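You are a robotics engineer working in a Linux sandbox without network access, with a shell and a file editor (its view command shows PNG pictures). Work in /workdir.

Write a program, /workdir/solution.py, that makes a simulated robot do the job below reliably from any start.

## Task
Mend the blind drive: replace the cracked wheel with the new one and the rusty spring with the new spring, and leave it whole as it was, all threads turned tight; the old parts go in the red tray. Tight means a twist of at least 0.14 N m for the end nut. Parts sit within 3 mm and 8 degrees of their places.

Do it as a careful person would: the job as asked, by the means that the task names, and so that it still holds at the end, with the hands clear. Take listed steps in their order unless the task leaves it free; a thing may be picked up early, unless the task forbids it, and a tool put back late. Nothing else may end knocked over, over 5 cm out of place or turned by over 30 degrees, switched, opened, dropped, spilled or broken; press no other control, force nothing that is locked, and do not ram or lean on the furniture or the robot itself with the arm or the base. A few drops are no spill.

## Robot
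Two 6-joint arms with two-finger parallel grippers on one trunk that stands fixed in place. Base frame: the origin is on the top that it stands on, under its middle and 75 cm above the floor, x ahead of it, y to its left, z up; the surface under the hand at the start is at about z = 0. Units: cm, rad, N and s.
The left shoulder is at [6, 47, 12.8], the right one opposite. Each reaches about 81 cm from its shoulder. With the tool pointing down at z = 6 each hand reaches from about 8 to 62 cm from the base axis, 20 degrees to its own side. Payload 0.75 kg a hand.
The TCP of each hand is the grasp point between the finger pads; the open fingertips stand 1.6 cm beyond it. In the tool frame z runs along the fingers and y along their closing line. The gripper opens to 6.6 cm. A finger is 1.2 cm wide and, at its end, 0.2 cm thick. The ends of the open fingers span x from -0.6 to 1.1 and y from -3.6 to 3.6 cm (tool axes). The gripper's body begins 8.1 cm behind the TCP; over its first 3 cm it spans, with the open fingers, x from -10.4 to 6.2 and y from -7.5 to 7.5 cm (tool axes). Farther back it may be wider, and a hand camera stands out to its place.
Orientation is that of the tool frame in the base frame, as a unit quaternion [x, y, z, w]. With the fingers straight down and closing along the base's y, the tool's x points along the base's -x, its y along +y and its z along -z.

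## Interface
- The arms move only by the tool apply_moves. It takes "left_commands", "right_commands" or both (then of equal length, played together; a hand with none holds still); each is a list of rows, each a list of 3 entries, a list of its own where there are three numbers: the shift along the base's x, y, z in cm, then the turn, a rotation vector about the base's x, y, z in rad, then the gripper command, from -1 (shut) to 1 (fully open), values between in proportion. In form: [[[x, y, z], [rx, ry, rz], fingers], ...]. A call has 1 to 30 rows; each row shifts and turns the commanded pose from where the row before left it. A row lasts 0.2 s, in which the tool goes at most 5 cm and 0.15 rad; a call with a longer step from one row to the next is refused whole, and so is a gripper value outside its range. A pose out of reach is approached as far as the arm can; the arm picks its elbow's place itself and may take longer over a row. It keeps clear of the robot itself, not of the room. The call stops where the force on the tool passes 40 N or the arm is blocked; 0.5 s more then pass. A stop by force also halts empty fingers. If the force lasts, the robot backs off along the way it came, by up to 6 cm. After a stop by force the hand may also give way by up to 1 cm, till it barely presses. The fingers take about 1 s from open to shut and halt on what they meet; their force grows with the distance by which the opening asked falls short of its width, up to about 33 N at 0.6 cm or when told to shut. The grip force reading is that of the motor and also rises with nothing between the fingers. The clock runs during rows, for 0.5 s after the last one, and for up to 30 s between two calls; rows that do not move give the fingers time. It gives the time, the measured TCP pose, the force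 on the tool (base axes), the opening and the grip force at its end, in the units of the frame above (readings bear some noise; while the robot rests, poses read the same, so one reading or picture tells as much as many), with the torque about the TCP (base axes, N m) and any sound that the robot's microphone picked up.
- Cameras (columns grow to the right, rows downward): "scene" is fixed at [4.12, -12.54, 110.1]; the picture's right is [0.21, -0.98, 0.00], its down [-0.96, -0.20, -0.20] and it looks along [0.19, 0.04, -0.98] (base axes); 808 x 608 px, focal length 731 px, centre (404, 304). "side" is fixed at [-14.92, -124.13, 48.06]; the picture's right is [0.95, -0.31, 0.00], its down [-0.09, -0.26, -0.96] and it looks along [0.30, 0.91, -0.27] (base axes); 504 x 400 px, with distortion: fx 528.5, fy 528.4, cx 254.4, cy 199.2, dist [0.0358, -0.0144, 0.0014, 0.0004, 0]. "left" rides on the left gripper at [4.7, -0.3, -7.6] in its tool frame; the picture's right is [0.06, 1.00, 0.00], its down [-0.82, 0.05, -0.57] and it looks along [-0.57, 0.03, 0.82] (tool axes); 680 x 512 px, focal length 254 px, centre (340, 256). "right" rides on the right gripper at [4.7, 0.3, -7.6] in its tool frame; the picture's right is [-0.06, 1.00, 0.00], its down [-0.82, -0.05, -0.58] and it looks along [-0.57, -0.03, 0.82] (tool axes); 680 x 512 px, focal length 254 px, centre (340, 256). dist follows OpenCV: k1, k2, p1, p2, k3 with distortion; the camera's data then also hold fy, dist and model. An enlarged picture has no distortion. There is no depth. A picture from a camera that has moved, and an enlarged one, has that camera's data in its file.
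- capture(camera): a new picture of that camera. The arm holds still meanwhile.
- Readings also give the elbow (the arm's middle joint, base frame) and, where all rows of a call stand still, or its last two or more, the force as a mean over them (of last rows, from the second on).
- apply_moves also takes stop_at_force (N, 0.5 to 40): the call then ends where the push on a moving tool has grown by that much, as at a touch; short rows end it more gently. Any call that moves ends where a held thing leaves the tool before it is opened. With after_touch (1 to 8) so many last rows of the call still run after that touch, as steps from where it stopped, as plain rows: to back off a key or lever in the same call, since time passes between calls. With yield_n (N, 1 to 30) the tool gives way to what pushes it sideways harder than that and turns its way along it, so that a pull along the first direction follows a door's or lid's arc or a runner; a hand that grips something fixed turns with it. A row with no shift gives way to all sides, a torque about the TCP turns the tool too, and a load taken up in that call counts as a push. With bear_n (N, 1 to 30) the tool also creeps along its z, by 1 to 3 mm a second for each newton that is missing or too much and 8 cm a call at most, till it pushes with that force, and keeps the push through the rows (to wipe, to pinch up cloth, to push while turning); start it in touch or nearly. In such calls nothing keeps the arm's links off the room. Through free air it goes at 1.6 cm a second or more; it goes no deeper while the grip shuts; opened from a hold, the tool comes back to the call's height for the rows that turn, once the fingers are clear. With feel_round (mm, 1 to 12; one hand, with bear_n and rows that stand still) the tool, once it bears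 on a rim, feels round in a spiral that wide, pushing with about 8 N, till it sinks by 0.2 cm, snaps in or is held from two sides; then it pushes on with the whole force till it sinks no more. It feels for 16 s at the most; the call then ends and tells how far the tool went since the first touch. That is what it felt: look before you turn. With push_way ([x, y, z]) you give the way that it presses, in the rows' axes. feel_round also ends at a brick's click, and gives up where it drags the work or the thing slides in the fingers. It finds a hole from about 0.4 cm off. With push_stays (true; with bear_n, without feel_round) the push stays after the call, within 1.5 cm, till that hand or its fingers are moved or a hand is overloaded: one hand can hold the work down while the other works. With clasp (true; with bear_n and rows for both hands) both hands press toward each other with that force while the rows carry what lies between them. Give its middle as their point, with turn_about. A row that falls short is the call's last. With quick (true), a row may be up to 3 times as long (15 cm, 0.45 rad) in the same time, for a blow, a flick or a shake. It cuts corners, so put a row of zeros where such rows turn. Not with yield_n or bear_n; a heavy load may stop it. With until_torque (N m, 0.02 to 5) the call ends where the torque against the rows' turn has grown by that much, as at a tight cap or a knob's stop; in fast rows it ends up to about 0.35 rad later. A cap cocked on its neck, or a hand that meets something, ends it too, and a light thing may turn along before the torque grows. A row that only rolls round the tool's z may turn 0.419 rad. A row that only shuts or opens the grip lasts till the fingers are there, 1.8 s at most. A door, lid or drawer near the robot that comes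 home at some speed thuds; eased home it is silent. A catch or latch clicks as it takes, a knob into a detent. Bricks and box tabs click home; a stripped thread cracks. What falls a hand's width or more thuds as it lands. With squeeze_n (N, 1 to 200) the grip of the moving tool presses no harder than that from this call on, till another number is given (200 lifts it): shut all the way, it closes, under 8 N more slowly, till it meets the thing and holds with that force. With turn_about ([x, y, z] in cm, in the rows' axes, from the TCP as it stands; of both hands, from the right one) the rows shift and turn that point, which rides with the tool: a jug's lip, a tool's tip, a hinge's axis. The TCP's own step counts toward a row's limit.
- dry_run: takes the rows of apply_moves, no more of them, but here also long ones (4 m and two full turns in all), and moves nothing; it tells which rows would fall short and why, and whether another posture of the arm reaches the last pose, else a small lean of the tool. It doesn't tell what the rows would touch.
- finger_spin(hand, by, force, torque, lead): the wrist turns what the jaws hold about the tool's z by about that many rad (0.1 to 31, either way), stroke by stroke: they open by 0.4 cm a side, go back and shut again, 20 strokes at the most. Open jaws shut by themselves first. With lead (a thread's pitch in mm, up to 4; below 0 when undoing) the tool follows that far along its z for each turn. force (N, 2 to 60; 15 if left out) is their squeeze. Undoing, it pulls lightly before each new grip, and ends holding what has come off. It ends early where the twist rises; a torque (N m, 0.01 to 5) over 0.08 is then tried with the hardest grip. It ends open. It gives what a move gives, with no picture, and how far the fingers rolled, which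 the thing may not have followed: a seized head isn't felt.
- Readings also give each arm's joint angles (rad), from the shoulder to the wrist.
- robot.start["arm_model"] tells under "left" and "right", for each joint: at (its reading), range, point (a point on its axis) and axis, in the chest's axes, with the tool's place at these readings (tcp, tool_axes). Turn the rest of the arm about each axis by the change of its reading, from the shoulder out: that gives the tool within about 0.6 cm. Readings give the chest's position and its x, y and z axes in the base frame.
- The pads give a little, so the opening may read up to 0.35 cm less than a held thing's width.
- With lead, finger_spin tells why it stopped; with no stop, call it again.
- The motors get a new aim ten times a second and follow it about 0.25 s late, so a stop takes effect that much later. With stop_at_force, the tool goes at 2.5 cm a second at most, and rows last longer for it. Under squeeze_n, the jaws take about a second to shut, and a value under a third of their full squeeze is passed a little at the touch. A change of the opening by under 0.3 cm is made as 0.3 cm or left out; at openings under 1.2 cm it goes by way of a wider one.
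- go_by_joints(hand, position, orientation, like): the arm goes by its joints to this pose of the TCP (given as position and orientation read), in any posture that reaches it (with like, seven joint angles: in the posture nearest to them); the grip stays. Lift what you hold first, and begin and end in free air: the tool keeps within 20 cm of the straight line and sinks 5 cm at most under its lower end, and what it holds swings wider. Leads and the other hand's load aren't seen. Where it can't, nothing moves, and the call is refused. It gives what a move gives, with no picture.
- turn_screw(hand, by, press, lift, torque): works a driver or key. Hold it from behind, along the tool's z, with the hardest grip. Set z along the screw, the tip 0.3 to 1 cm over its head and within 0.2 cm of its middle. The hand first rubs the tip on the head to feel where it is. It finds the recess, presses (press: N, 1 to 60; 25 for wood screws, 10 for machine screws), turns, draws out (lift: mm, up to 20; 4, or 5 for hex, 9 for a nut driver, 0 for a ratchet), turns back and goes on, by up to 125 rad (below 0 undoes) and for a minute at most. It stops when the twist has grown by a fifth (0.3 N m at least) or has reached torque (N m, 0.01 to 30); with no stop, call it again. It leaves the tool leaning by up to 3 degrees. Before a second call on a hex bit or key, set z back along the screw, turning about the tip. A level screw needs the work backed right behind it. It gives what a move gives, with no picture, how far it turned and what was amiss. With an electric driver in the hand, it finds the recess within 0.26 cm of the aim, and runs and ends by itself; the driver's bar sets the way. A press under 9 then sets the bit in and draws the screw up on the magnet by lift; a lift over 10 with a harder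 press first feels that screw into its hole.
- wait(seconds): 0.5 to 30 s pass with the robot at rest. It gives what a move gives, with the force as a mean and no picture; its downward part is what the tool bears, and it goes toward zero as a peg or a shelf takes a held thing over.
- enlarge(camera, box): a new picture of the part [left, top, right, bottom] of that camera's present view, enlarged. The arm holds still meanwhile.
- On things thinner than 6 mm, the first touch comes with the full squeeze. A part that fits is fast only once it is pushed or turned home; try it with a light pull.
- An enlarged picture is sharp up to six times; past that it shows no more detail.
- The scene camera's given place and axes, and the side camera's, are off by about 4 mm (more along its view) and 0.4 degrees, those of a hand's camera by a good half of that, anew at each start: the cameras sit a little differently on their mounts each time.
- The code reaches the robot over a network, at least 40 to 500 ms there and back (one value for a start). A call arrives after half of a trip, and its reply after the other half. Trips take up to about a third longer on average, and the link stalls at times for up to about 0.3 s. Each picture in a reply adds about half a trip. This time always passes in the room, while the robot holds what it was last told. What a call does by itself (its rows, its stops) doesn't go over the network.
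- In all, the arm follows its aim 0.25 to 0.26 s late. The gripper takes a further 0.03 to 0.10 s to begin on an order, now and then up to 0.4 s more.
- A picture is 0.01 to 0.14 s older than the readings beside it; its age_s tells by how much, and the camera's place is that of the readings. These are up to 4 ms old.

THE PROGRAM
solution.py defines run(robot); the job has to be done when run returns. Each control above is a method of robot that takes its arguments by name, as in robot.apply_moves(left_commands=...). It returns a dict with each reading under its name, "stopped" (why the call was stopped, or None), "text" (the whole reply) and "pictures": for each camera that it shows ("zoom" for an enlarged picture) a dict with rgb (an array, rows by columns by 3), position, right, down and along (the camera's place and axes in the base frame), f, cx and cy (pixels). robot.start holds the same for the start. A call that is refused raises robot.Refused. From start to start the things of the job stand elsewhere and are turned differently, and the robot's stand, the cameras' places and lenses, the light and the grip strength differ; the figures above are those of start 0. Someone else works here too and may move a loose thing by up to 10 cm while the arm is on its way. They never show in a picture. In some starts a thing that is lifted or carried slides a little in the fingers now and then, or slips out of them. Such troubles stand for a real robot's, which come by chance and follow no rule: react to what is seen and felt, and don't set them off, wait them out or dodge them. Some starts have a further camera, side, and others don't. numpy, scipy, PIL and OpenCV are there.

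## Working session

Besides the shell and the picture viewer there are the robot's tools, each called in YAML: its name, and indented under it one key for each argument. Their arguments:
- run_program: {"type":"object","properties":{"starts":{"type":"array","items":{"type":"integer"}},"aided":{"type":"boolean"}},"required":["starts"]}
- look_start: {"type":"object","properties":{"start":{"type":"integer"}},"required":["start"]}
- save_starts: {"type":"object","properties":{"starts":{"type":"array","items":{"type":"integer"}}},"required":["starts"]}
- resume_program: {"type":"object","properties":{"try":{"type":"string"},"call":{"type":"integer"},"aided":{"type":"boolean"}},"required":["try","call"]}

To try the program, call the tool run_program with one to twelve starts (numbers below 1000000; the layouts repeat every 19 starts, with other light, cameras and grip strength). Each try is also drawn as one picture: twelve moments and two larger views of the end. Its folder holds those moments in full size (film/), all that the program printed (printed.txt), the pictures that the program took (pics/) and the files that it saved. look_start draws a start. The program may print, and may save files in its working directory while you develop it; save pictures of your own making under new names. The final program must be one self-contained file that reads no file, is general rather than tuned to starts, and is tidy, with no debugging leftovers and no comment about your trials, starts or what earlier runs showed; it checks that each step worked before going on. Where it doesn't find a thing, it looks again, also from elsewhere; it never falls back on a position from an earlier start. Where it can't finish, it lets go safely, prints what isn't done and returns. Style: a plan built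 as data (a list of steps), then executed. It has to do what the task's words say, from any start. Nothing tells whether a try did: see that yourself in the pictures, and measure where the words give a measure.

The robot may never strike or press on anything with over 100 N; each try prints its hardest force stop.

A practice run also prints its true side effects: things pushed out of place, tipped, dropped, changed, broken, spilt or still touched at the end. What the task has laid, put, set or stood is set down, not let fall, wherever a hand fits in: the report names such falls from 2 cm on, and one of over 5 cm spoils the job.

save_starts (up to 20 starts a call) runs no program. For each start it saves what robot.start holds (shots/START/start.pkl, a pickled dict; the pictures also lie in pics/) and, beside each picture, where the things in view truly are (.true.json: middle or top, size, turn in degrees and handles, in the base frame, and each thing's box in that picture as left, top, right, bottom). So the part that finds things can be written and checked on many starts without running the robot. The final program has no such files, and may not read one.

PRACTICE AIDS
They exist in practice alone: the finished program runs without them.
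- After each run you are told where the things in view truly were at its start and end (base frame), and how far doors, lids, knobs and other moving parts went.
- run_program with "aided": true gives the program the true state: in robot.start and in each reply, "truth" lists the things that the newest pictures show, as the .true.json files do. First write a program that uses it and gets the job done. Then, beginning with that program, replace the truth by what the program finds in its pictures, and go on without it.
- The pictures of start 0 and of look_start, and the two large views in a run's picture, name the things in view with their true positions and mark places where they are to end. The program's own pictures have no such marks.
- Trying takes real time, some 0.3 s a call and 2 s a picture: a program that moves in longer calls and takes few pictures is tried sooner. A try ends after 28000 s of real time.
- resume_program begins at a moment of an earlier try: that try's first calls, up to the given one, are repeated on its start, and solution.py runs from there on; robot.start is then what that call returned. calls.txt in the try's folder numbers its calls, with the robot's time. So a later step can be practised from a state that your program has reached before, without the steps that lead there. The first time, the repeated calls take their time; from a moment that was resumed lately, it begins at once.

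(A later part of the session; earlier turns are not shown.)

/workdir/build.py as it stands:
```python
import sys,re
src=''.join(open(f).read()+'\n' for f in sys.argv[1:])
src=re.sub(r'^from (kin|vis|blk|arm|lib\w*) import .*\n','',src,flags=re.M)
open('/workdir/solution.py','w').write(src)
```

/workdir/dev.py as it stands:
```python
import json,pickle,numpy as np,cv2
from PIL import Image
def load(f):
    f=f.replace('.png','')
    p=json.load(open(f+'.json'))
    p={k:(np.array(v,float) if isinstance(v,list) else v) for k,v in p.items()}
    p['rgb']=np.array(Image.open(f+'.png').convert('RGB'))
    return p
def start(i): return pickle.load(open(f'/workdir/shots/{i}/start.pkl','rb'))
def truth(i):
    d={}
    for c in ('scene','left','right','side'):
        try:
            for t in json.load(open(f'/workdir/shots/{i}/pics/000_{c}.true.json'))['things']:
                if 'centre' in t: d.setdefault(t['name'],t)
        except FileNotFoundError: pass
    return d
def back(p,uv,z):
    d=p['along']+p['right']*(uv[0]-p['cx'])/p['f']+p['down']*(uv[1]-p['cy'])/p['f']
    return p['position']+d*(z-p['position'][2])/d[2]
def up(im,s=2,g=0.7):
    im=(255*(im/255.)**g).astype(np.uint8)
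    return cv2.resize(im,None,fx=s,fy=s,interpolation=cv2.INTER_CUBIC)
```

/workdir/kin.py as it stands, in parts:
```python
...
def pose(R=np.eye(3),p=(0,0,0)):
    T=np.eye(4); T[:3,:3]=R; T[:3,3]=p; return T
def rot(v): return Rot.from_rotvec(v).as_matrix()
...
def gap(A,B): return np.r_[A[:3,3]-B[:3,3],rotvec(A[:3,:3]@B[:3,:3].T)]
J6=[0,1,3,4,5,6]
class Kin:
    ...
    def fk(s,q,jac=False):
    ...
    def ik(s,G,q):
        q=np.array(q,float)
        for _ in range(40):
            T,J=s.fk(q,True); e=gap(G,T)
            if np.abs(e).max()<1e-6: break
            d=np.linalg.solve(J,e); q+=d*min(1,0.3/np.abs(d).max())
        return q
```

```bash
cd /workdir && cat tmp/t4.py tmp/t5.py && cat mont.py && tail -n 30 runs/004_start0/printed.txt | cut -c1-600
```

```text
import sys; sys.path.insert(0,'/workdir')
from dev import *; from arm import *
import glob
from scipy.optimize import least_squares
np.set_printoptions(suppress=True,linewidth=200)
P=dict(bx=7.,by=5.0,bz=2.2,rb=0.3,px=3.58,pf=3.59,pz=2.47,cr=1.445,y0=4.11,y1=4.39,flz=4.45,tx=5.77,ty=0.794,tz=2.43,sr=0.31,sz=10.3,gr=2.84,gi=2.48,gz=3.95,fr=1.0,bo=5.2,br=.45,boz=2.7,wr=2.395,wz=3.82)
def groups(p,eye):
    g={}
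    for ax,half,oth in ((0,p['bx'],4.6),(1,p['by'],6.6)):
        for s in (-1,1):
            out=s*eye[ax]-half>0
            c=np.array([half-p['rb'],p['rb'] if out else p['bz']-p['rb']]); d=np.array([s*eye[ax],eye[2]])-c; d/=np.linalg.norm(d)
            e=c+p['rb']*np.array([d[1],-d[0]])
            f=lambda t:((s*e[0],t,e[1]) if ax==0 else (t,s*e[0],e[1]))
            g[('foot' if out else 'top')+'xy'[ax]+str(s)]=line(f(-oth),f(oth),0.4)
    for sx in (-1,1):
        g['plate a%d'%sx]=line((sx*p['px'],-2.2,p['pz']),(sx*p['px'],-0.9,p['pz']),0.15)
        g['plate b%d'%sx]=line((sx*p['px'],0.9,p['pz']),(sx*p['px'],4.11,p['pz']),0.2)
        a0=-np.pi/2 if sx>0 else -np.pi
        g['corner%d'%sx]=arc(p['cr'],p['pz'],(sx*(p['px']-p['cr']),p['cr']-p['pf']),a0,a0+np.pi/2,10)
        g['tab end%d'%sx]=line((sx*p['tx'],-.8,p['tz']),(sx*p['tx'],.8,p['tz']),0.12)
        for sy in (-1,1): g['tab%d%d'%(sx,sy)]=line((sx*3.7,sy*p['ty'],p['tz']),(sx*5.72,sy*p['ty'],p['tz']),0.15)
        g['flange end%d'%sx]=line((sx*p['px'],p['y0'],2.6),(sx*p['px'],p['y0'],4.5),0.2)
    g['front']=line((-2.2,-p['pf'],p['pz']),(2.21,-p['pf'],p['pz']),0.2)
    g['flange0']=line((-3.6,p['y0'],p['flz']),(3.6,p['y0'],p['flz']))
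    g['flange1']=line((-3.6,p['y1'],p['flz']),(3.6,p['y1'],p['flz']))
    g['stud']=arc(p['sr'],p['sz'],n=20)
    g['guard']=arc(p['gr'],p['gz']); g['guard in']=arc(p['gi'],p['gz']); g['wheel']=arc(p['wr'],p['wz'])
    return g
solids=[hides_box((-3.6,4.2,2.2),(3.6,4.4,4.4)),hides_tube(2.75,2.5,3.9,2.65),hides_tube(1.85,4,7.7),hides_tube(1.5,7.7,10.1)]
def mk(p):
    def out(eye):
        E=np.vstack(list(groups(p,eye).values())); i=np.nonzero(~np.any([f(eye,E[:,:3]) for f in solids],0))[0]
        return E[i],i
    return out
B=pose(rot([0,0,np.radians(-89)]),[37.3,15.5,0.6])
V=[]
for f in sorted(glob.glob('runs/004_start0/v*.pkl')):
    d=pickle.load(open(f,'rb'))
    if d['tag'] in('spring','wheel') or d['box'] is None: continue
    pic=Picture(d['pic']); tr=pose(rot(np.radians([5.4,-1.2,-1.2]))@d['read'][:3,:3],d['read'][:3,3]+[.4,.7,-.2])
    V.append([pic,lock(pic,mk(P),d['mount']@inv(tr)@B,1.5)[0],d])
for f in ['005_zoom','008_zoom']:
    pic=Picture(load('runs/002_start0/pics/'+f)); V.append([pic,lock(pic,mk(P),inv(pic.told)@B,3)[0],None])
keys=[k for k in P if k not in('bx','fr','bo','br','boz')]
for it in range(6):
    R=[]
    for v in V:
        v[1],res=fit(v[0],mk(P),v[1],[6,4,3] if it<0 else [3,2]); R.append(res)
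    def resid(x):
        p=dict(P,**dict(zip(keys,x))); o=[]
        for k,(v,res) in enumerate(zip(V,R)):
            T=moved(v[1],x[len(keys)+6*k:len(keys)+6*k+6]); E=np.vstack(list(groups(p,inv(v[1])[:3,3]).values()))
            g=(res['s']>1.5)&(abs(res['r'])<(4 if it<0 else 1.5)); o.append(((v[0].project(apply(T,E[res['ids'][g],:3]))-res['uv'][g])*res['n'][g]).sum(1))
        o.append((x[:len(keys)]-[P[k] for k in keys])*3); o.append([(p['sz']-10.3)*100])
        return np.concatenate(o)
    x=np.r_[[P[k] for k in keys],np.zeros(6*len(V))]
    import scipy.sparse as sp
    sol=least_squares(resid,x,loss='soft_l1',f_scale=.5,max_nfev=10); x=sol.x
    P.update(zip(keys,x))
    for k,v in enumerate(V): v[1]=moved(v[1],x[len(keys)+6*k:len(keys)+6*k+6])
    print({k:round(float(v),3) for k,v in P.items()}); print(np.round([r['support'] for r in R],2),np.mean([r['rms'] for r in R]),flush=True)
pickle.dump((P,[(v[1],v[2] and {k:x for k,x in v[2].items() if k!='pic'}) for v in V]),open('tmp/ba.pkl','wb'))
st={}
for v,res in zip(V,R):
    g=groups(P,inv(v[1])[:3,3]); nm=np.concatenate([[k]*len(e) for k,e in g.items()])[res['ids']]
    for k in set(nm): st.setdefault(k,[]).append((np.median(res['r'][nm==k]),res['good'][nm==k].mean(),np.median(res['s'][nm==k])))
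for k in sorted(st): a=np.array(st[k]); print(k,len(a),'res %.2f sd %.2f good %.2f str %.1f'%(a[:,0].mean(),a[:,0].std(),a[:,1].mean(),np.median(a[:,2])))
ims=[draw(V[k][0],V[k][1],R[k],1) for k in (5,6,9,14,18,20)]
Image.fromarray(np.vstack([np.hstack(ims[k:k+3]) for k in (0,3)])).save('tmp/a.png')
import sys; sys.path.insert(0,'/workdir')
from dev import *; from arm import *
from scipy.optimize import least_squares
np.set_printoptions(suppress=True,linewidth=200)
P,V=pickle.load(open('tmp/ba.pkl','rb')); V=[v for v in V if v[1] and v[1]['tag']!='spun']
K=Kin(start(0),'left')
for T,d in V:
    B=pose(rot([0,0,np.radians(-89)]),[37.3,15.5,0.6]); print(d['tag'],np.round(gap(B@inv(T)@d['mount'],d['read'])*[1,1,1,57.3,57.3,57.3],2))
def resid(x,full=False):
    B=pose(rot([0,0,np.radians(-89)+x[6]]),[37.3+x[7],15.5+x[8],0.6+x[15]]); o=[]
    for T,d in V:
        o.append(gap(B@inv(T)@moved(d['mount'],x[9:15]),K.fk(d['q']+x[:6]))*[1,1,1,57.3,57.3,57.3])
    if full: return np.array(o)
    return np.r_[(np.array(o)/[.03,.03,.03,.15,.15,.1]).ravel(),x[:6]/.1,x[6]/.005,x[7:9]/.05,x[9:12]/.1,x[12:15]/.005,x[15]/.05]
x=least_squares(resid,np.zeros(16)).x; print(np.round(np.degrees(x[:7]),2),np.round(x[7:12],3),np.degrees(x[12:15]).round(2),x[15]); print(np.round(resid(x,True),2))
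import sys,glob
from PIL import Image, ImageDraw
# usage: mont.py out cols scale files...
out,cols,sc=sys.argv[1],int(sys.argv[2]),float(sys.argv[3])
fs=sys.argv[4:]
ims=[Image.open(f).convert('RGB') for f in fs]
ims=[i.resize((int(i.width*sc),int(i.height*sc)),Image.LANCZOS) for i in ims]
w=max(i.width for i in ims);h=max(i.height for i in ims)
W=Image.new('RGB',(w*cols,h*((len(ims)+cols-1)//cols)))
for k,i in enumerate(ims):
    ImageDraw.Draw(i).text((3,3),'/'.join(fs[k].split('/')[-3:]),fill=(255,255,0))
    W.paste(i,(w*(k%cols),h*(k//cols)))
W.save(out)
right_joint angles: [0.0, -0.065, 0.0, 1.733, 0.003, 1.494, -0.007]
right_elbow: [10.01, -46.98, 43.1]
left joints allow a turn about the tool's z of: [3.84, -2.269]
chest position: [0.0, -0.01, 12.8]
chest axes: [[1.0, 0.0, 0.0], [0.0, 1.0, 0.0], [0.0, 0.0, 1.0]]
narrow [37.06 14.82 11.42] [ 0.31  0.7  -0.19  5.48 -1.84 -1.58] 0.63
time_s: 197.1
left_position: [37.24, 14.38, 10.69]
left_orientation: [0.816, -0.576, 0.016, 0.04]
left_wrist_force: [2.3, -0.6, 0.9]
left_mean force: [1.37, -1.16, 0.24]
left_wrist_torque: [0.01, 0.03, -0.04]
left_opening: 6.57
left_gripper_force: 0.1
left_joint angles: [0.775, 0.335, 0.0, 1.525, 0.079, 1.236, 2.662]
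left_elbow: [17.12, 36.21, 39.19]
right_position: [39.44, -46.95, 20.27]
right_orientation: [-0.003, 1.0, 0.002, -0.01]
right_wrist_force: [-0.3, 0.4, 0.9]
right_mean force: [-0.09, 0.17, -0.1]
right_wrist_torque: [0.03, -0.03, 0.01]
right_opening: 6.6
right_gripper_force: 0.0
right_joint angles: [-0.002, -0.065, 0.0, 1.733, 0.003, 1.494, -0.007]
right_elbow: [10.01, -46.98, 43.1]
chest position: [0.0, -0.01, 12.8]
chest axes: [[1.0, 0.0, 0.0], [0.0, 1.0, 0.0], [0.0, 0.0, 1.0]]
fingers rolled: -2.967
strokes: 4
spun [37.24 14.38 10.69] [ 0.23  0.99 -0.23  5.51  0.32 -1.91] 0.72
```

View /workdir/start0/pics/000_scene.png

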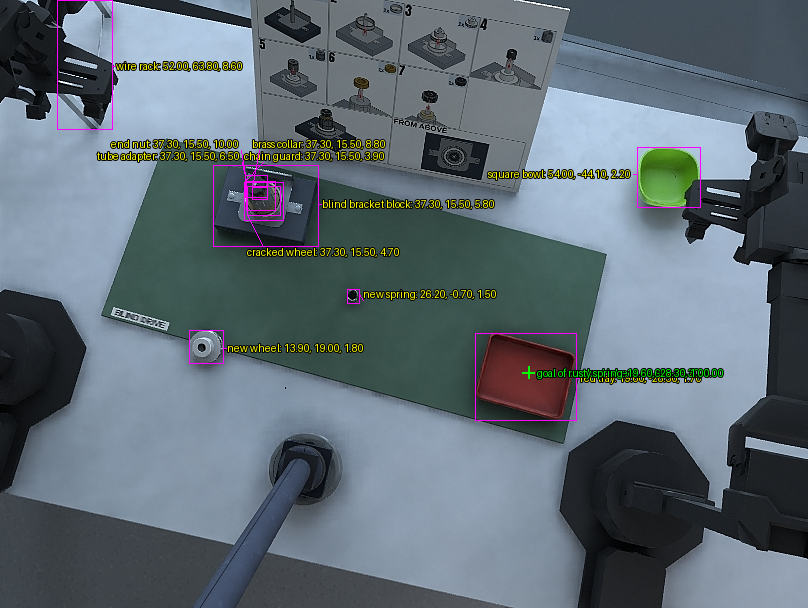

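```bash
cd /workdir && python3 -c "
import pickle,numpy as np,cv2
from PIL import Image
ims=[]
for k in (1,7,18,19,20,21,24,25,26):
    d=pickle.load(open('runs/004_start0/v%03d.pkl'%k,'rb')); im=np.zeros((512,680,3),np.uint8); r=d['pic']['rgb'][:512,:680]; im[:r.shape[0],:r.shape[1]]=(255*(r/255.)**.7).astype(np.uint8); cv2.putText(im,d['tag'],(5,20),0,.6,(255,255,0)); ims.append(im)
Image.fromarray(np.vstack([np.hstack(ims[k:k+3]) for k in (0,3,6)])).resize((1700,1280)).save('tmp/a.png')
"
```

```text
(no output)
```

View /workdir/tmp/a.png

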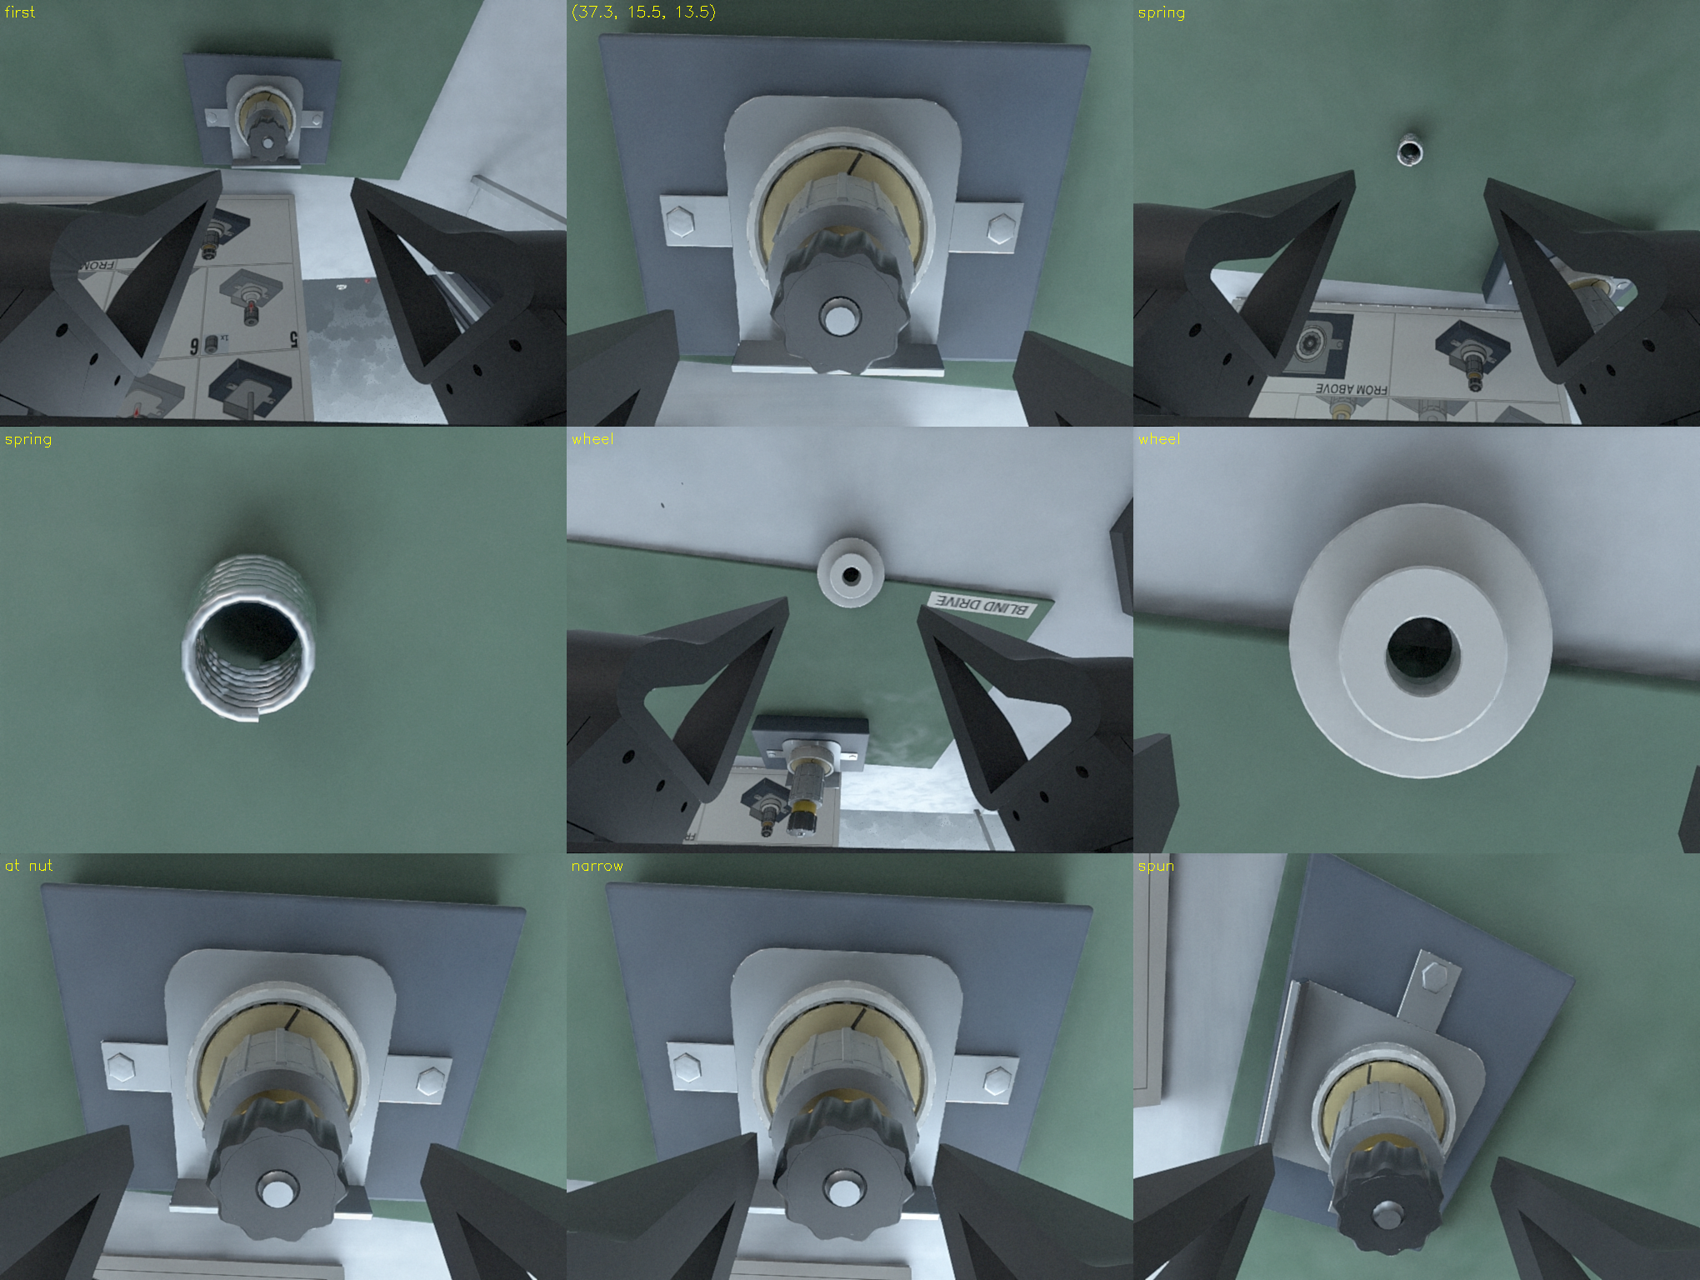

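```bash
cd /workdir && head -14 runs/004_start0/calls.txt && tail -12 runs/004_start0/calls.txt && python3 -c "
import pickle,numpy as np
np.set_printoptions(suppress=True,precision=5)
d=pickle.load(open('runs/004_start0/v001.pkl','rb')); print(d['read'],d['cmd'],d['q'])
s=pickle.load(open('shots/0/start.pkl','rb')); print(s.keys()); print(s['arm_model']['left']); print(s['left_position'],s['left_orientation'])
"
cat > ex2.py <<'E'
from kin import *
import pickle
DOWN=rot([0,np.pi,0])
def run(robot):
    np.set_printoptions(suppress=True,linewidth=200)
    print(list(robot.start))
    try: st=pickle.load(open('/workdir/shots/0/start.pkl','rb')); print('can read')
    except Exception as e: print(e); st=robot.start
    K=Kin(st,'left'); L=[]; S={}
    def take(r,tag):
        S['read']=pose(Rot.from_quat(r['left_orientation']).as_matrix(),r['left_position'])
        S['q']=K.ik(S['read'],np.array(r['left_joint angles'])[J6])
        L.append(dict(tag=tag,read=S['read'],q=S['q'],cmd=S.get('cmd'),qc=K.ik(S['cmd'],S['q']) if 'cmd' in S else None,r={k:v for k,v in r.items() if k not in('pictures','truth')}))
        pickle.dump(L,open('log.pkl','wb'))
    def send(poses,tag,grip=1.,**o):
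        rows=[]
        for P in poses:
            g=gap(P,S['cmd']); rows.append([g[:3].tolist(),g[3:].tolist(),grip]); S['cmd']=P
        take(robot.apply_moves(left_commands=rows,**o),tag)
    take(robot.wait(seconds=0.5),'start')
    G=pose(DOWN,[37,15,19]); S['cmd']=G
    take(robot.go_by_joints(hand='left',position=G[:3,3].tolist(),orientation=Rot.from_matrix(DOWN).as_quat().tolist()),'gbj')
    print(L[-1]['r']['text'][:400])
    q0=L[-1]['qc']; sg=np.array([1,1,-1,1,1,1.])
    for a in list(range(2,31,2))+list(range(28,-31,-2))+list(range(-28,31,2)):
        send([K.fk(q0+sg*a*1e-3)],'ramp')
    for k in range(3): take(robot.wait(seconds=2),'creep')
    rs=np.random.RandomState(0); band=np.array([5.5,12,11,6,2.5,4])*1e-3
    for k in range(6):
        d=rs.choice([-1,1],6)
        send([K.fk(q0+d*.04)]*2,'away'); send([K.fk(q0)]*2,'back')
        n=10 if k%2 else 5
        send([K.fk(q0+sg*band*(1.5-1.0*i/n)*(-1)**i) for i in range(n) for _ in (0,1)]+[K.fk(q0)],'dither%d'%n)
    for a in (1.2,2.4,1.2,0,-1.2,-2.4,-3.4,0):
        q1=q0+[0,0,0,0,0,a]; qa=L[-1]['qc']; n=int(abs(q1[5]-qa[5])/.4)+1
        send([K.fk(qa+(q1-qa)*(i+1)/n) for i in range(n)],'roll')
    # vertical line beside the block
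    send([pose(DOWN,[37-3*i,15,19]) for i in range(1,5)],'side')
    for z in list(range(18,5,-1))+list(range(7,20)):
        send([pose(DOWN,[25,15,z])],'vert')
E
python3 build.py kin.py ex2.py
```

```text
1 2.5 s apply_moves
2 3.6 s apply_moves
3 4.9 s apply_moves
4 5.9 s apply_moves
5 7.0 s apply_moves
6 8.2 s apply_moves
7 8.3 s capture
8 9.8 s apply_moves
9 10.9 s apply_moves
10 12.0 s apply_moves
11 13.0 s apply_moves
12 14.1 s apply_moves
13 14.2 s enlarge
14 15.7 s apply_moves
113 122.2 s apply_moves
114 122.4 s enlarge
115 124.0 s apply_moves
116 125.0 s apply_moves
117 126.1 s apply_moves
118 127.2 s apply_moves
119 128.2 s apply_moves
120 128.4 s enlarge
121 129.8 s apply_moves
122 130.0 s enlarge
123 197.1 s finger_spin
124 197.2 s enlarge
[[-1.       0.      -0.002   37.32   ]
 [-0.       0.99999  0.004   15.51   ]
 [ 0.002    0.004   -0.99999 17.98   ]
 [ 0.       0.       0.       1.     ]] [[-0.99999 -0.00208 -0.00308 37.49367]
 [-0.00205  0.99995 -0.0097  15.21779]
 [ 0.0031  -0.0097  -0.99995 18.38474]
 [ 0.       0.       0.       1.     ]] [ 0.78851  0.30031  1.32879 -0.00082  1.51726  0.78788]
dict_keys(['stopped', 'text', 'time_s', 'left_position', 'left_orientation', 'left_wrist_force', 'left_wrist_torque', 'left_opening', 'left_gripper_force', 'left_joint angles', 'left_elbow', 'right_position', 'right_orientation', 'right_wrist_force', 'right_wrist_torque', 'right_opening', 'right_gripper_force', 'right_joint angles', 'right_elbow', 'chest position', 'chest axes', 'pictures', 'arm_model'])
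{'at': [0.31364, -0.06388, 0.0, 1.62717, -0.00017, 1.59977, 0.31172], 'range': [[-3.05433, 3.05433], [-1.81514, 1.22173], [0.0, 0.0], [0.03491, 3.10669], [-3.05433, 3.05433], [-1.8326, 2.19911], [-3.05433, 3.05433]], 'point': [[6.0, 47.0, -4.8], [6.0, 47.0, 0.0], [6.0, 47.0, 0.0], [9.83, 45.76, 30.32], [28.85, 39.59, 30.47], [38.36, 36.5, 30.55], [38.15, 36.57, 20.08]], 'axis': [[0.0, 0.0, -1.0], [0.3086, 0.9512, 0.0], [0.0, 0.0, 0.0], [0.3086, 0.9512, 0.0], [-0.9512, 0.3086, -0.0075], [0.3086, 0.9512, 0.0001], [0.0204, -0.0068, 0.9998]], 'slides': [False, False, False, False, False, False, False], 'tcp': [37.96, 36.64, 10.58], 'tool_axes': [[-0.9998, 0.0012, 0.0196], [0.0013, 1.0, 0.0068], [-0.0196, 0.0068, -0.9998]]}
[37.95, 36.64, 23.38] [0.001, 1.0, 0.004, -0.009]
```

resume_program:
  try: "004_start0"
  call: 7

```text
start 0: the program crashed; ended at 83 s after 81 calls; force stops 0; side effects: none; picture: runs/005_start0/film.png
truly, at the start (base frame, cm): blind bracket block middle [37.3, 15.5, 5.8], turned -89.0 degrees; chain guard middle [37.3, 15.5, 3.9], turned -89.0 degrees; new wheel middle [13.9, 19.0, 1.8], turned -159.0 degrees; new spring middle [26.2, -0.7, 1.5], turned 13.0 degrees; tube adapter middle [37.3, 15.5, 6.5], turned -89.0 degrees; brass collar middle [37.3, 15.5, 8.8], turned -89.0 degrees; end nut middle [37.3, 15.5, 10.0], turned -89.0 degrees; cracked wheel middle [37.3, 15.5, 4.7], turned -89.0 degrees; red tray top [19.6, -28.3, 1.0], turned -93.0 degrees; square bowl middle [48.3, 55.8, 17.1], turned -68.0 degrees; square bowl middle [54.0, -44.1, 2.2], turned -82.0 degrees; wire rack middle [52.0, 63.8, 8.6], turned -80.0 degrees; square bowl middle [45.4, 68.5, 17.2], turned -86.0 degrees; red tray middle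 [19.6, -28.3, 1.7], turned -93.0 degrees; square bowl middle [54.8, 69.9, 17.1], turned -71.0 degrees
truly, at the end (base frame, cm): blind bracket block middle [37.3, 15.5, 5.8], turned -89.0 degrees; chain guard middle [37.3, 15.5, 3.9], turned -89.0 degrees; new wheel middle [13.9, 19.0, 1.8], turned -159.0 degrees; new spring middle [26.2, -0.7, 1.5], turned 13.0 degrees; tube adapter middle [37.3, 15.5, 6.5], turned -89.0 degrees; brass collar middle [37.3, 15.5, 8.8], turned -89.0 degrees; end nut middle [37.3, 15.5, 10.0], turned -89.0 degrees; cracked wheel middle [37.3, 15.5, 4.7], turned -89.0 degrees; red tray top [19.6, -28.3, 1.0], turned -93.0 degrees; square bowl middle [54.0, -44.1, 2.2], turned -82.0 degrees; green work board middle [28.3, -0.7, 0.3], turned -93.0 degrees; blind drive leaflet middle [57.4, -1.2, 13.3], turned -89.0 degrees; red tray middle [19.6, -28.3, 1.7], turned -93.0 degrees; square bowl middle [48.3, 55.8, 17.1], turned -68.0 degrees
['stopped', 'text', 'time_s', 'left_position', 'left_orientation', 'left_wrist_force', 'left_wrist_torque', 'left_opening', 'left_gripper_force', 'left_joint angles', 'left_elbow', 'right_position', 'right_orientation', 'right_wrist_force', 'right_wrist_torque', 'right_opening', 'right_gripper_force', 'right_joint angles', 'right_elbow', 'chest position', 'chest axes', 'taken', 'pictures', 'arm_model']
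can read
time_s: 10.5
left_position: [36.99, 15.42, 18.13]
left_orientation: [-0.001, 1.0, 0.006, -0.008]
left_wrist_force: [-3.9, 3.6, -2.1]
left_wrist_torque: [-0.03, -0.05, -0.06]
left_opening: 6.6
left_gripper_force: 0.0
left_joint angles: [0.794, 0.305, 0.0, 1.316, 0.003, 1.539, 0.794]
left_elbow: [16.3, 36.52, 39.59]
right_position: [39.48, -46.96, 20.25]
right_orientation: [-0.003, 1.0, 0.001, -0.00
Traceback (most recent call last):
  File "solution.py", line 60, in run
    send([K.fk(q0+d*.04)]*2,'away'); send([K.fk(q0)]*2,'back')
    ~~~~^^^^^^^^^^^^^^^^^^^^^^^^^^^
  File "solution.py", line 48, in send
    take(robot.apply_moves(left_commands=rows,**o),tag)
         ~~~~~~~~~~~~~~~~~^^^^^^^^^^^^^^^^^^^^^^^^
Refused: row 1 steps farther than a row can; nothing moved
```

```bash
cd /workdir && cat > tmp/p1.py <<'E'
import pickle,numpy as np,sys,cv2
from PIL import Image
L=pickle.load(open(sys.argv[1],'rb'))
np.set_printoptions(suppress=True,linewidth=200,precision=1)
q0=L[1]['qc']
for l in L[1:]:
    print(l['tag'],(l['qc']-q0)*1e3,(l['q']-q0)*1e3)
E
python3 tmp/p1.py runs/005_start0/log.pkl; python3 -c "import matplotlib; print(matplotlib.__version__)"
```

```text
gbj [0. 0. 0. 0. 0. 0.] [-7.8  4.4 22.7  3.  -7.3 -5.9]
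ramp [ 2.  2. -2.  2.  2.  2.] [-4.4  7.5 17.5  3.2  0.5 -0.5]
ramp [ 4.  4. -4.  4.  4.  4.] [-2.1  7.5 17.4  3.2  0.5  1.7]
ramp [ 6.  6. -6.  6.  6.  6.] [ 1.1 11.6 14.7  3.4  4.7  5. ]
ramp [ 8.  8. -8.  8.  8.  8.] [ 3.3 14.4 13.2  3.5  3.4  7.2]
ramp [ 10.  10. -10.  10.  10.  10.] [ 4.3 14.9 12.   3.5  4.   8.1]
ramp [ 12.  12. -12.  12.  12.  12.] [ 4.8 20.7  5.6 12.2 13.   8.4]
ramp [ 14.  14. -14.  14.  14.  14.] [ 6.1 21.3  4.1 12.3 13.9  9.7]
ramp [ 16.  16. -16.  16.  16.  16.] [11.6 24.   2.1 12.4 13.2  9.2]
ramp [ 18.  18. -18.  18.  18.  18.] [15.  25.6 -1.8 12.4 15.4 10.6]
ramp [ 20.  20. -20.  20.  20.  20.] [15.3 26.8 -0.6 19.7 19.9 10.8]
ramp [ 22.  22. -22.  22.  22.  22.] [14.4 30.8 -4.9 22.6 20.1 11.8]
ramp [ 24.  24. -24.  24.  24.  24.] [20.5 31.9 -6.9 22.8 20.9 17.9]
ramp [ 26.  26. -26.  26.  26.  26.] [25.  31.4 -4.9 20.3 19.4 24.4]
ramp [ 28.  28. -28.  28.  28.  28.] [24.8 34.8 -9.3 21.8 24.5 24.2]
ramp [ 30.  30. -30.  30.  30.  30.] [ 24.7  39.2 -12.2  29.2  29.9  24. ]
ramp [ 28.  28. -28.  28.  28.  28.] [ 24.7  41.5 -16.6  30.4  24.8  26. ]
ramp [ 26.  26. -26.  26.  26.  26.] [ 25.2  42.3 -17.8  29.   26.6  26.5]
ramp [ 24.  24. -24.  24.  24.  24.] [ 24.6  40.7 -14.8  27.5  23.9  25.9]
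ramp [ 22.  22. -22.  22.  22.  22.] [ 24.5  40.5 -14.4  27.5  23.7  25.8]
ramp [ 20.  20. -20.  20.  20.  20.] [ 24.4  41.1 -14.2  24.5  17.4  25.7]
ramp [ 18.  18. -18.  18.  18.  18.] [ 23.5  43.1 -16.6  23.1  22.1  22.9]
ramp [ 16.  16. -16.  16.  16.  16.] [ 20.1  41.9 -14.2  22.8  15.4  19.4]
ramp [ 14.  14. -14.  14.  14.  14.] [ 18.1  41.1 -12.   22.6  14.   15.4]
ramp [ 12.  12. -12.  12.  12.  12.] [16.  39.7 -5.9 15.4  8.2 11.4]
ramp [ 10.  10. -10.  10.  10.  10.] [14.3 39.4 -4.5 15.3  7.1  9.7]
ramp [ 8.  8. -8.  8.  8.  8.] [12.6 37.3 -3.4 13.8  6.8  8.1]
ramp [ 6.  6. -6.  6.  6.  6.] [10.9 35.3 -2.4  9.4  6.5  4.6]
ramp [ 4.  4. -4.  4.  4.  4.] [10.8 34.5 -1.3  8.   4.8  4.5]
ramp [ 2.  2. -2.  2.  2.  2.] [ 6.9 33.6  0.1  3.6  3.   0.8]
ramp [ 0. -0.  0. -0. -0.  0.] [ 6.5 32.8  1.3  2.1  1.3  0.4]
ramp [-2. -2.  2. -2. -2. -2.] [ 4.6 29.9  1.9  0.7  2.1  2.6]
ramp [-4. -4.  4. -4. -4. -4.] [ 3.5 27.5  4.9 -3.6  0.2  1.7]
ramp [-6. -6.  6. -6. -6. -6.] [ 0.9 26.6  5.3 -3.8  0.7 -3. ]
ramp [-8. -8.  8. -8. -8. -8.] [-0.2 26.3  5.7 -3.8  0.6 -4.1]
ramp [-10. -10.  10. -10. -10. -10.] [ -3.   19.3  12.7  -5.5 -12.1  -6.7]
ramp [-12. -12.  12. -12. -12. -12.] [ -9.3  18.2  14.4  -5.6 -12.7 -13. ]
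ramp [-14. -14.  14. -14. -14. -14.] [-11.1  17.6  15.2  -5.6 -13.  -14.9]
ramp [-16. -16.  16. -16. -16. -16.] [-11.1  15.4  15.2 -11.3 -13.6 -18.6]
ramp [-18. -18.  18. -18. -18. -18.] [-13.8  14.   16.6 -12.8 -15.1 -21.2]
ramp [-20. -20.  20. -20. -20. -20.] [-13.8   8.9  24.3 -17.  -21.9 -20.9]
ramp [-22. -22.  22. -22. -22. -22.] [-18.6   8.4  25.  -15.6 -20.7 -19.8]
ramp [-24. -24.  24. -24. -24. -24.] [-19.    7.6  26.2 -21.3 -21.2 -21.9]
ramp [-26. -26.  26. -26. -26. -26.] [-22.    7.9  25.5 -21.4 -20.8 -25. ]
ramp [-28. -28.  28. -28. -28. -28.] [-23.3   7.9  24.9 -21.4 -20.2 -26.2]
ramp [-30. -30.  30. -30. -30. -30.] [-25.4  -0.5  30.5 -22.7 -27.5 -30.2]
ramp [-28. -28.  28. -28. -28. -28.] [-25.7  -0.9  31.6 -22.7 -28.1 -30.5]
ramp [-26. -26.  26. -26. -26. -26.] [-25.7  -1.5  32.  -22.7 -28.  -30.5]
ramp [-24. -24.  24. -24. -24. -24.] [-25.1  -2.   32.5 -24.1 -29.4 -29.8]
ramp [-22. -22.  22. -22. -22. -22.] [-25.4  -1.9  33.1 -22.8 -17.2 -22.3]
ramp [-20. -20.  20. -20. -20. -20.] [-24.5  -2.   32.5 -21.3 -17.9 -21.5]
ramp [-18. -18.  18. -18. -18. -18.] [-21.8  -1.3  30.8 -21.3 -16.9 -18.8]
ramp [-16. -16.  16. -16. -16. -16.] [-21.3  -3.1  33.4 -15.6 -14.8 -18.6]
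ramp [-14. -14.  14. -14. -14. -14.] [-19.1  -1.6  30.9 -15.6 -13.7 -16.4]
ramp [-12. -12.  12. -12. -12. -12.] [-16.7  -1.9  30.3 -17.  -14.3 -13.9]
ramp [-10. -10.  10. -10. -10. -10.] [-16.5  -1.6  30.2  -9.9 -15.8 -12.1]
ramp [-8. -8.  8. -8. -8. -8.] [-15.3  -1.2  27.6  -7.   -8.   -9. ]
ramp [-6. -6.  6. -6. -6. -6.] [-13.2   0.5  24.3  -7.   -6.5  -6.9]
ramp [-4. -4.  4. -4. -4. -4.] [-10.8   2.3  20.7  -6.9  -4.6  -4.6]
ramp [-2. -2.  2. -2. -2. -2.] [-6.7  1.9 23.3 -6.8 -4.  -2.4]
ramp [ 0. -0.  0. -0. -0.  0.] [-3.9  8.8 16.1 -5.3  0.6  0.3]
ramp [ 2.  2. -2.  2.  2.  2.] [-1.1  9.3 14.4 -3.8  3.2  3.1]
ramp [ 4.  4. -4.  4.  4.  4.] [-1.4  9.9 14.8  1.8 -0.7  2.6]
ramp [ 6.  6. -6.  6.  6.  6.] [-0.9 11.4 15.7  3.3  1.2  3. ]
ramp [ 8.  8. -8.  8.  8.  8.] [ 4.9 14.9 11.1  0.7  5.1  8.9]
ramp [ 10.  10. -10.  10.  10.  10.] [ 4.2 21.   1.4 10.7 15.5  7.9]
ramp [ 12.  12. -12.  12.  12.  12.] [ 4.5 23.1 -1.4 12.2 17.6  8.2]
ramp [ 14.  14. -14.  14.  14.  14.] [ 8.8 24.4 -2.6  9.5 17.6 12.6]
ramp [ 16.  16. -16.  16.  16.  16.] [12.4 24.8 -3.5  9.7 18.1 16.2]
ramp [ 18.  18. -18.  18.  18.  18.] [13.  25.4 -2.1 11.2 17.4 18.7]
ramp [ 20.  20. -20.  20.  20.  20.] [ 14.8  31.8 -10.2  18.5  25.8  18.4]
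ramp [ 22.  22. -22.  22.  22.  22.] [ 16.2  32.8 -10.6  18.5  25.3  17.8]
ramp [ 24.  24. -24.  24.  24.  24.] [ 19.8  32.7 -10.9  20.   24.1  19.4]
ramp [ 26.  26. -26.  26.  26.  26.] [ 20.   33.  -10.6  24.3  22.   21.4]
ramp [ 28.  28. -28.  28.  28.  28.] [ 22.3  33.9 -12.3  24.4  22.8  23.7]
ramp [ 30.  30. -30.  30.  30.  30.] [ 23.   34.9 -11.2  31.6  24.6  24.3]
creep [ 30.  30. -30.  30.  30.  30.] [ 23.5  35.6 -12.7  31.7  25.3  24.8]
creep [ 30.  30. -30.  30.  30.  30.] [ 23.9  36.  -12.8  31.7  25.1  25.2]
creep [ 30.  30. -30.  30.  30.  30.] [ 24.2  36.6 -12.4  31.7  24.1  25.5]Traceback (most recent call last):
  File "<string>", line 1, in <module>
    import matplotlib; print(matplotlib.__version__)
    ^^^^^^^^^^^^^^^^^
ModuleNotFoundError: No module named 'matplotlib'
```

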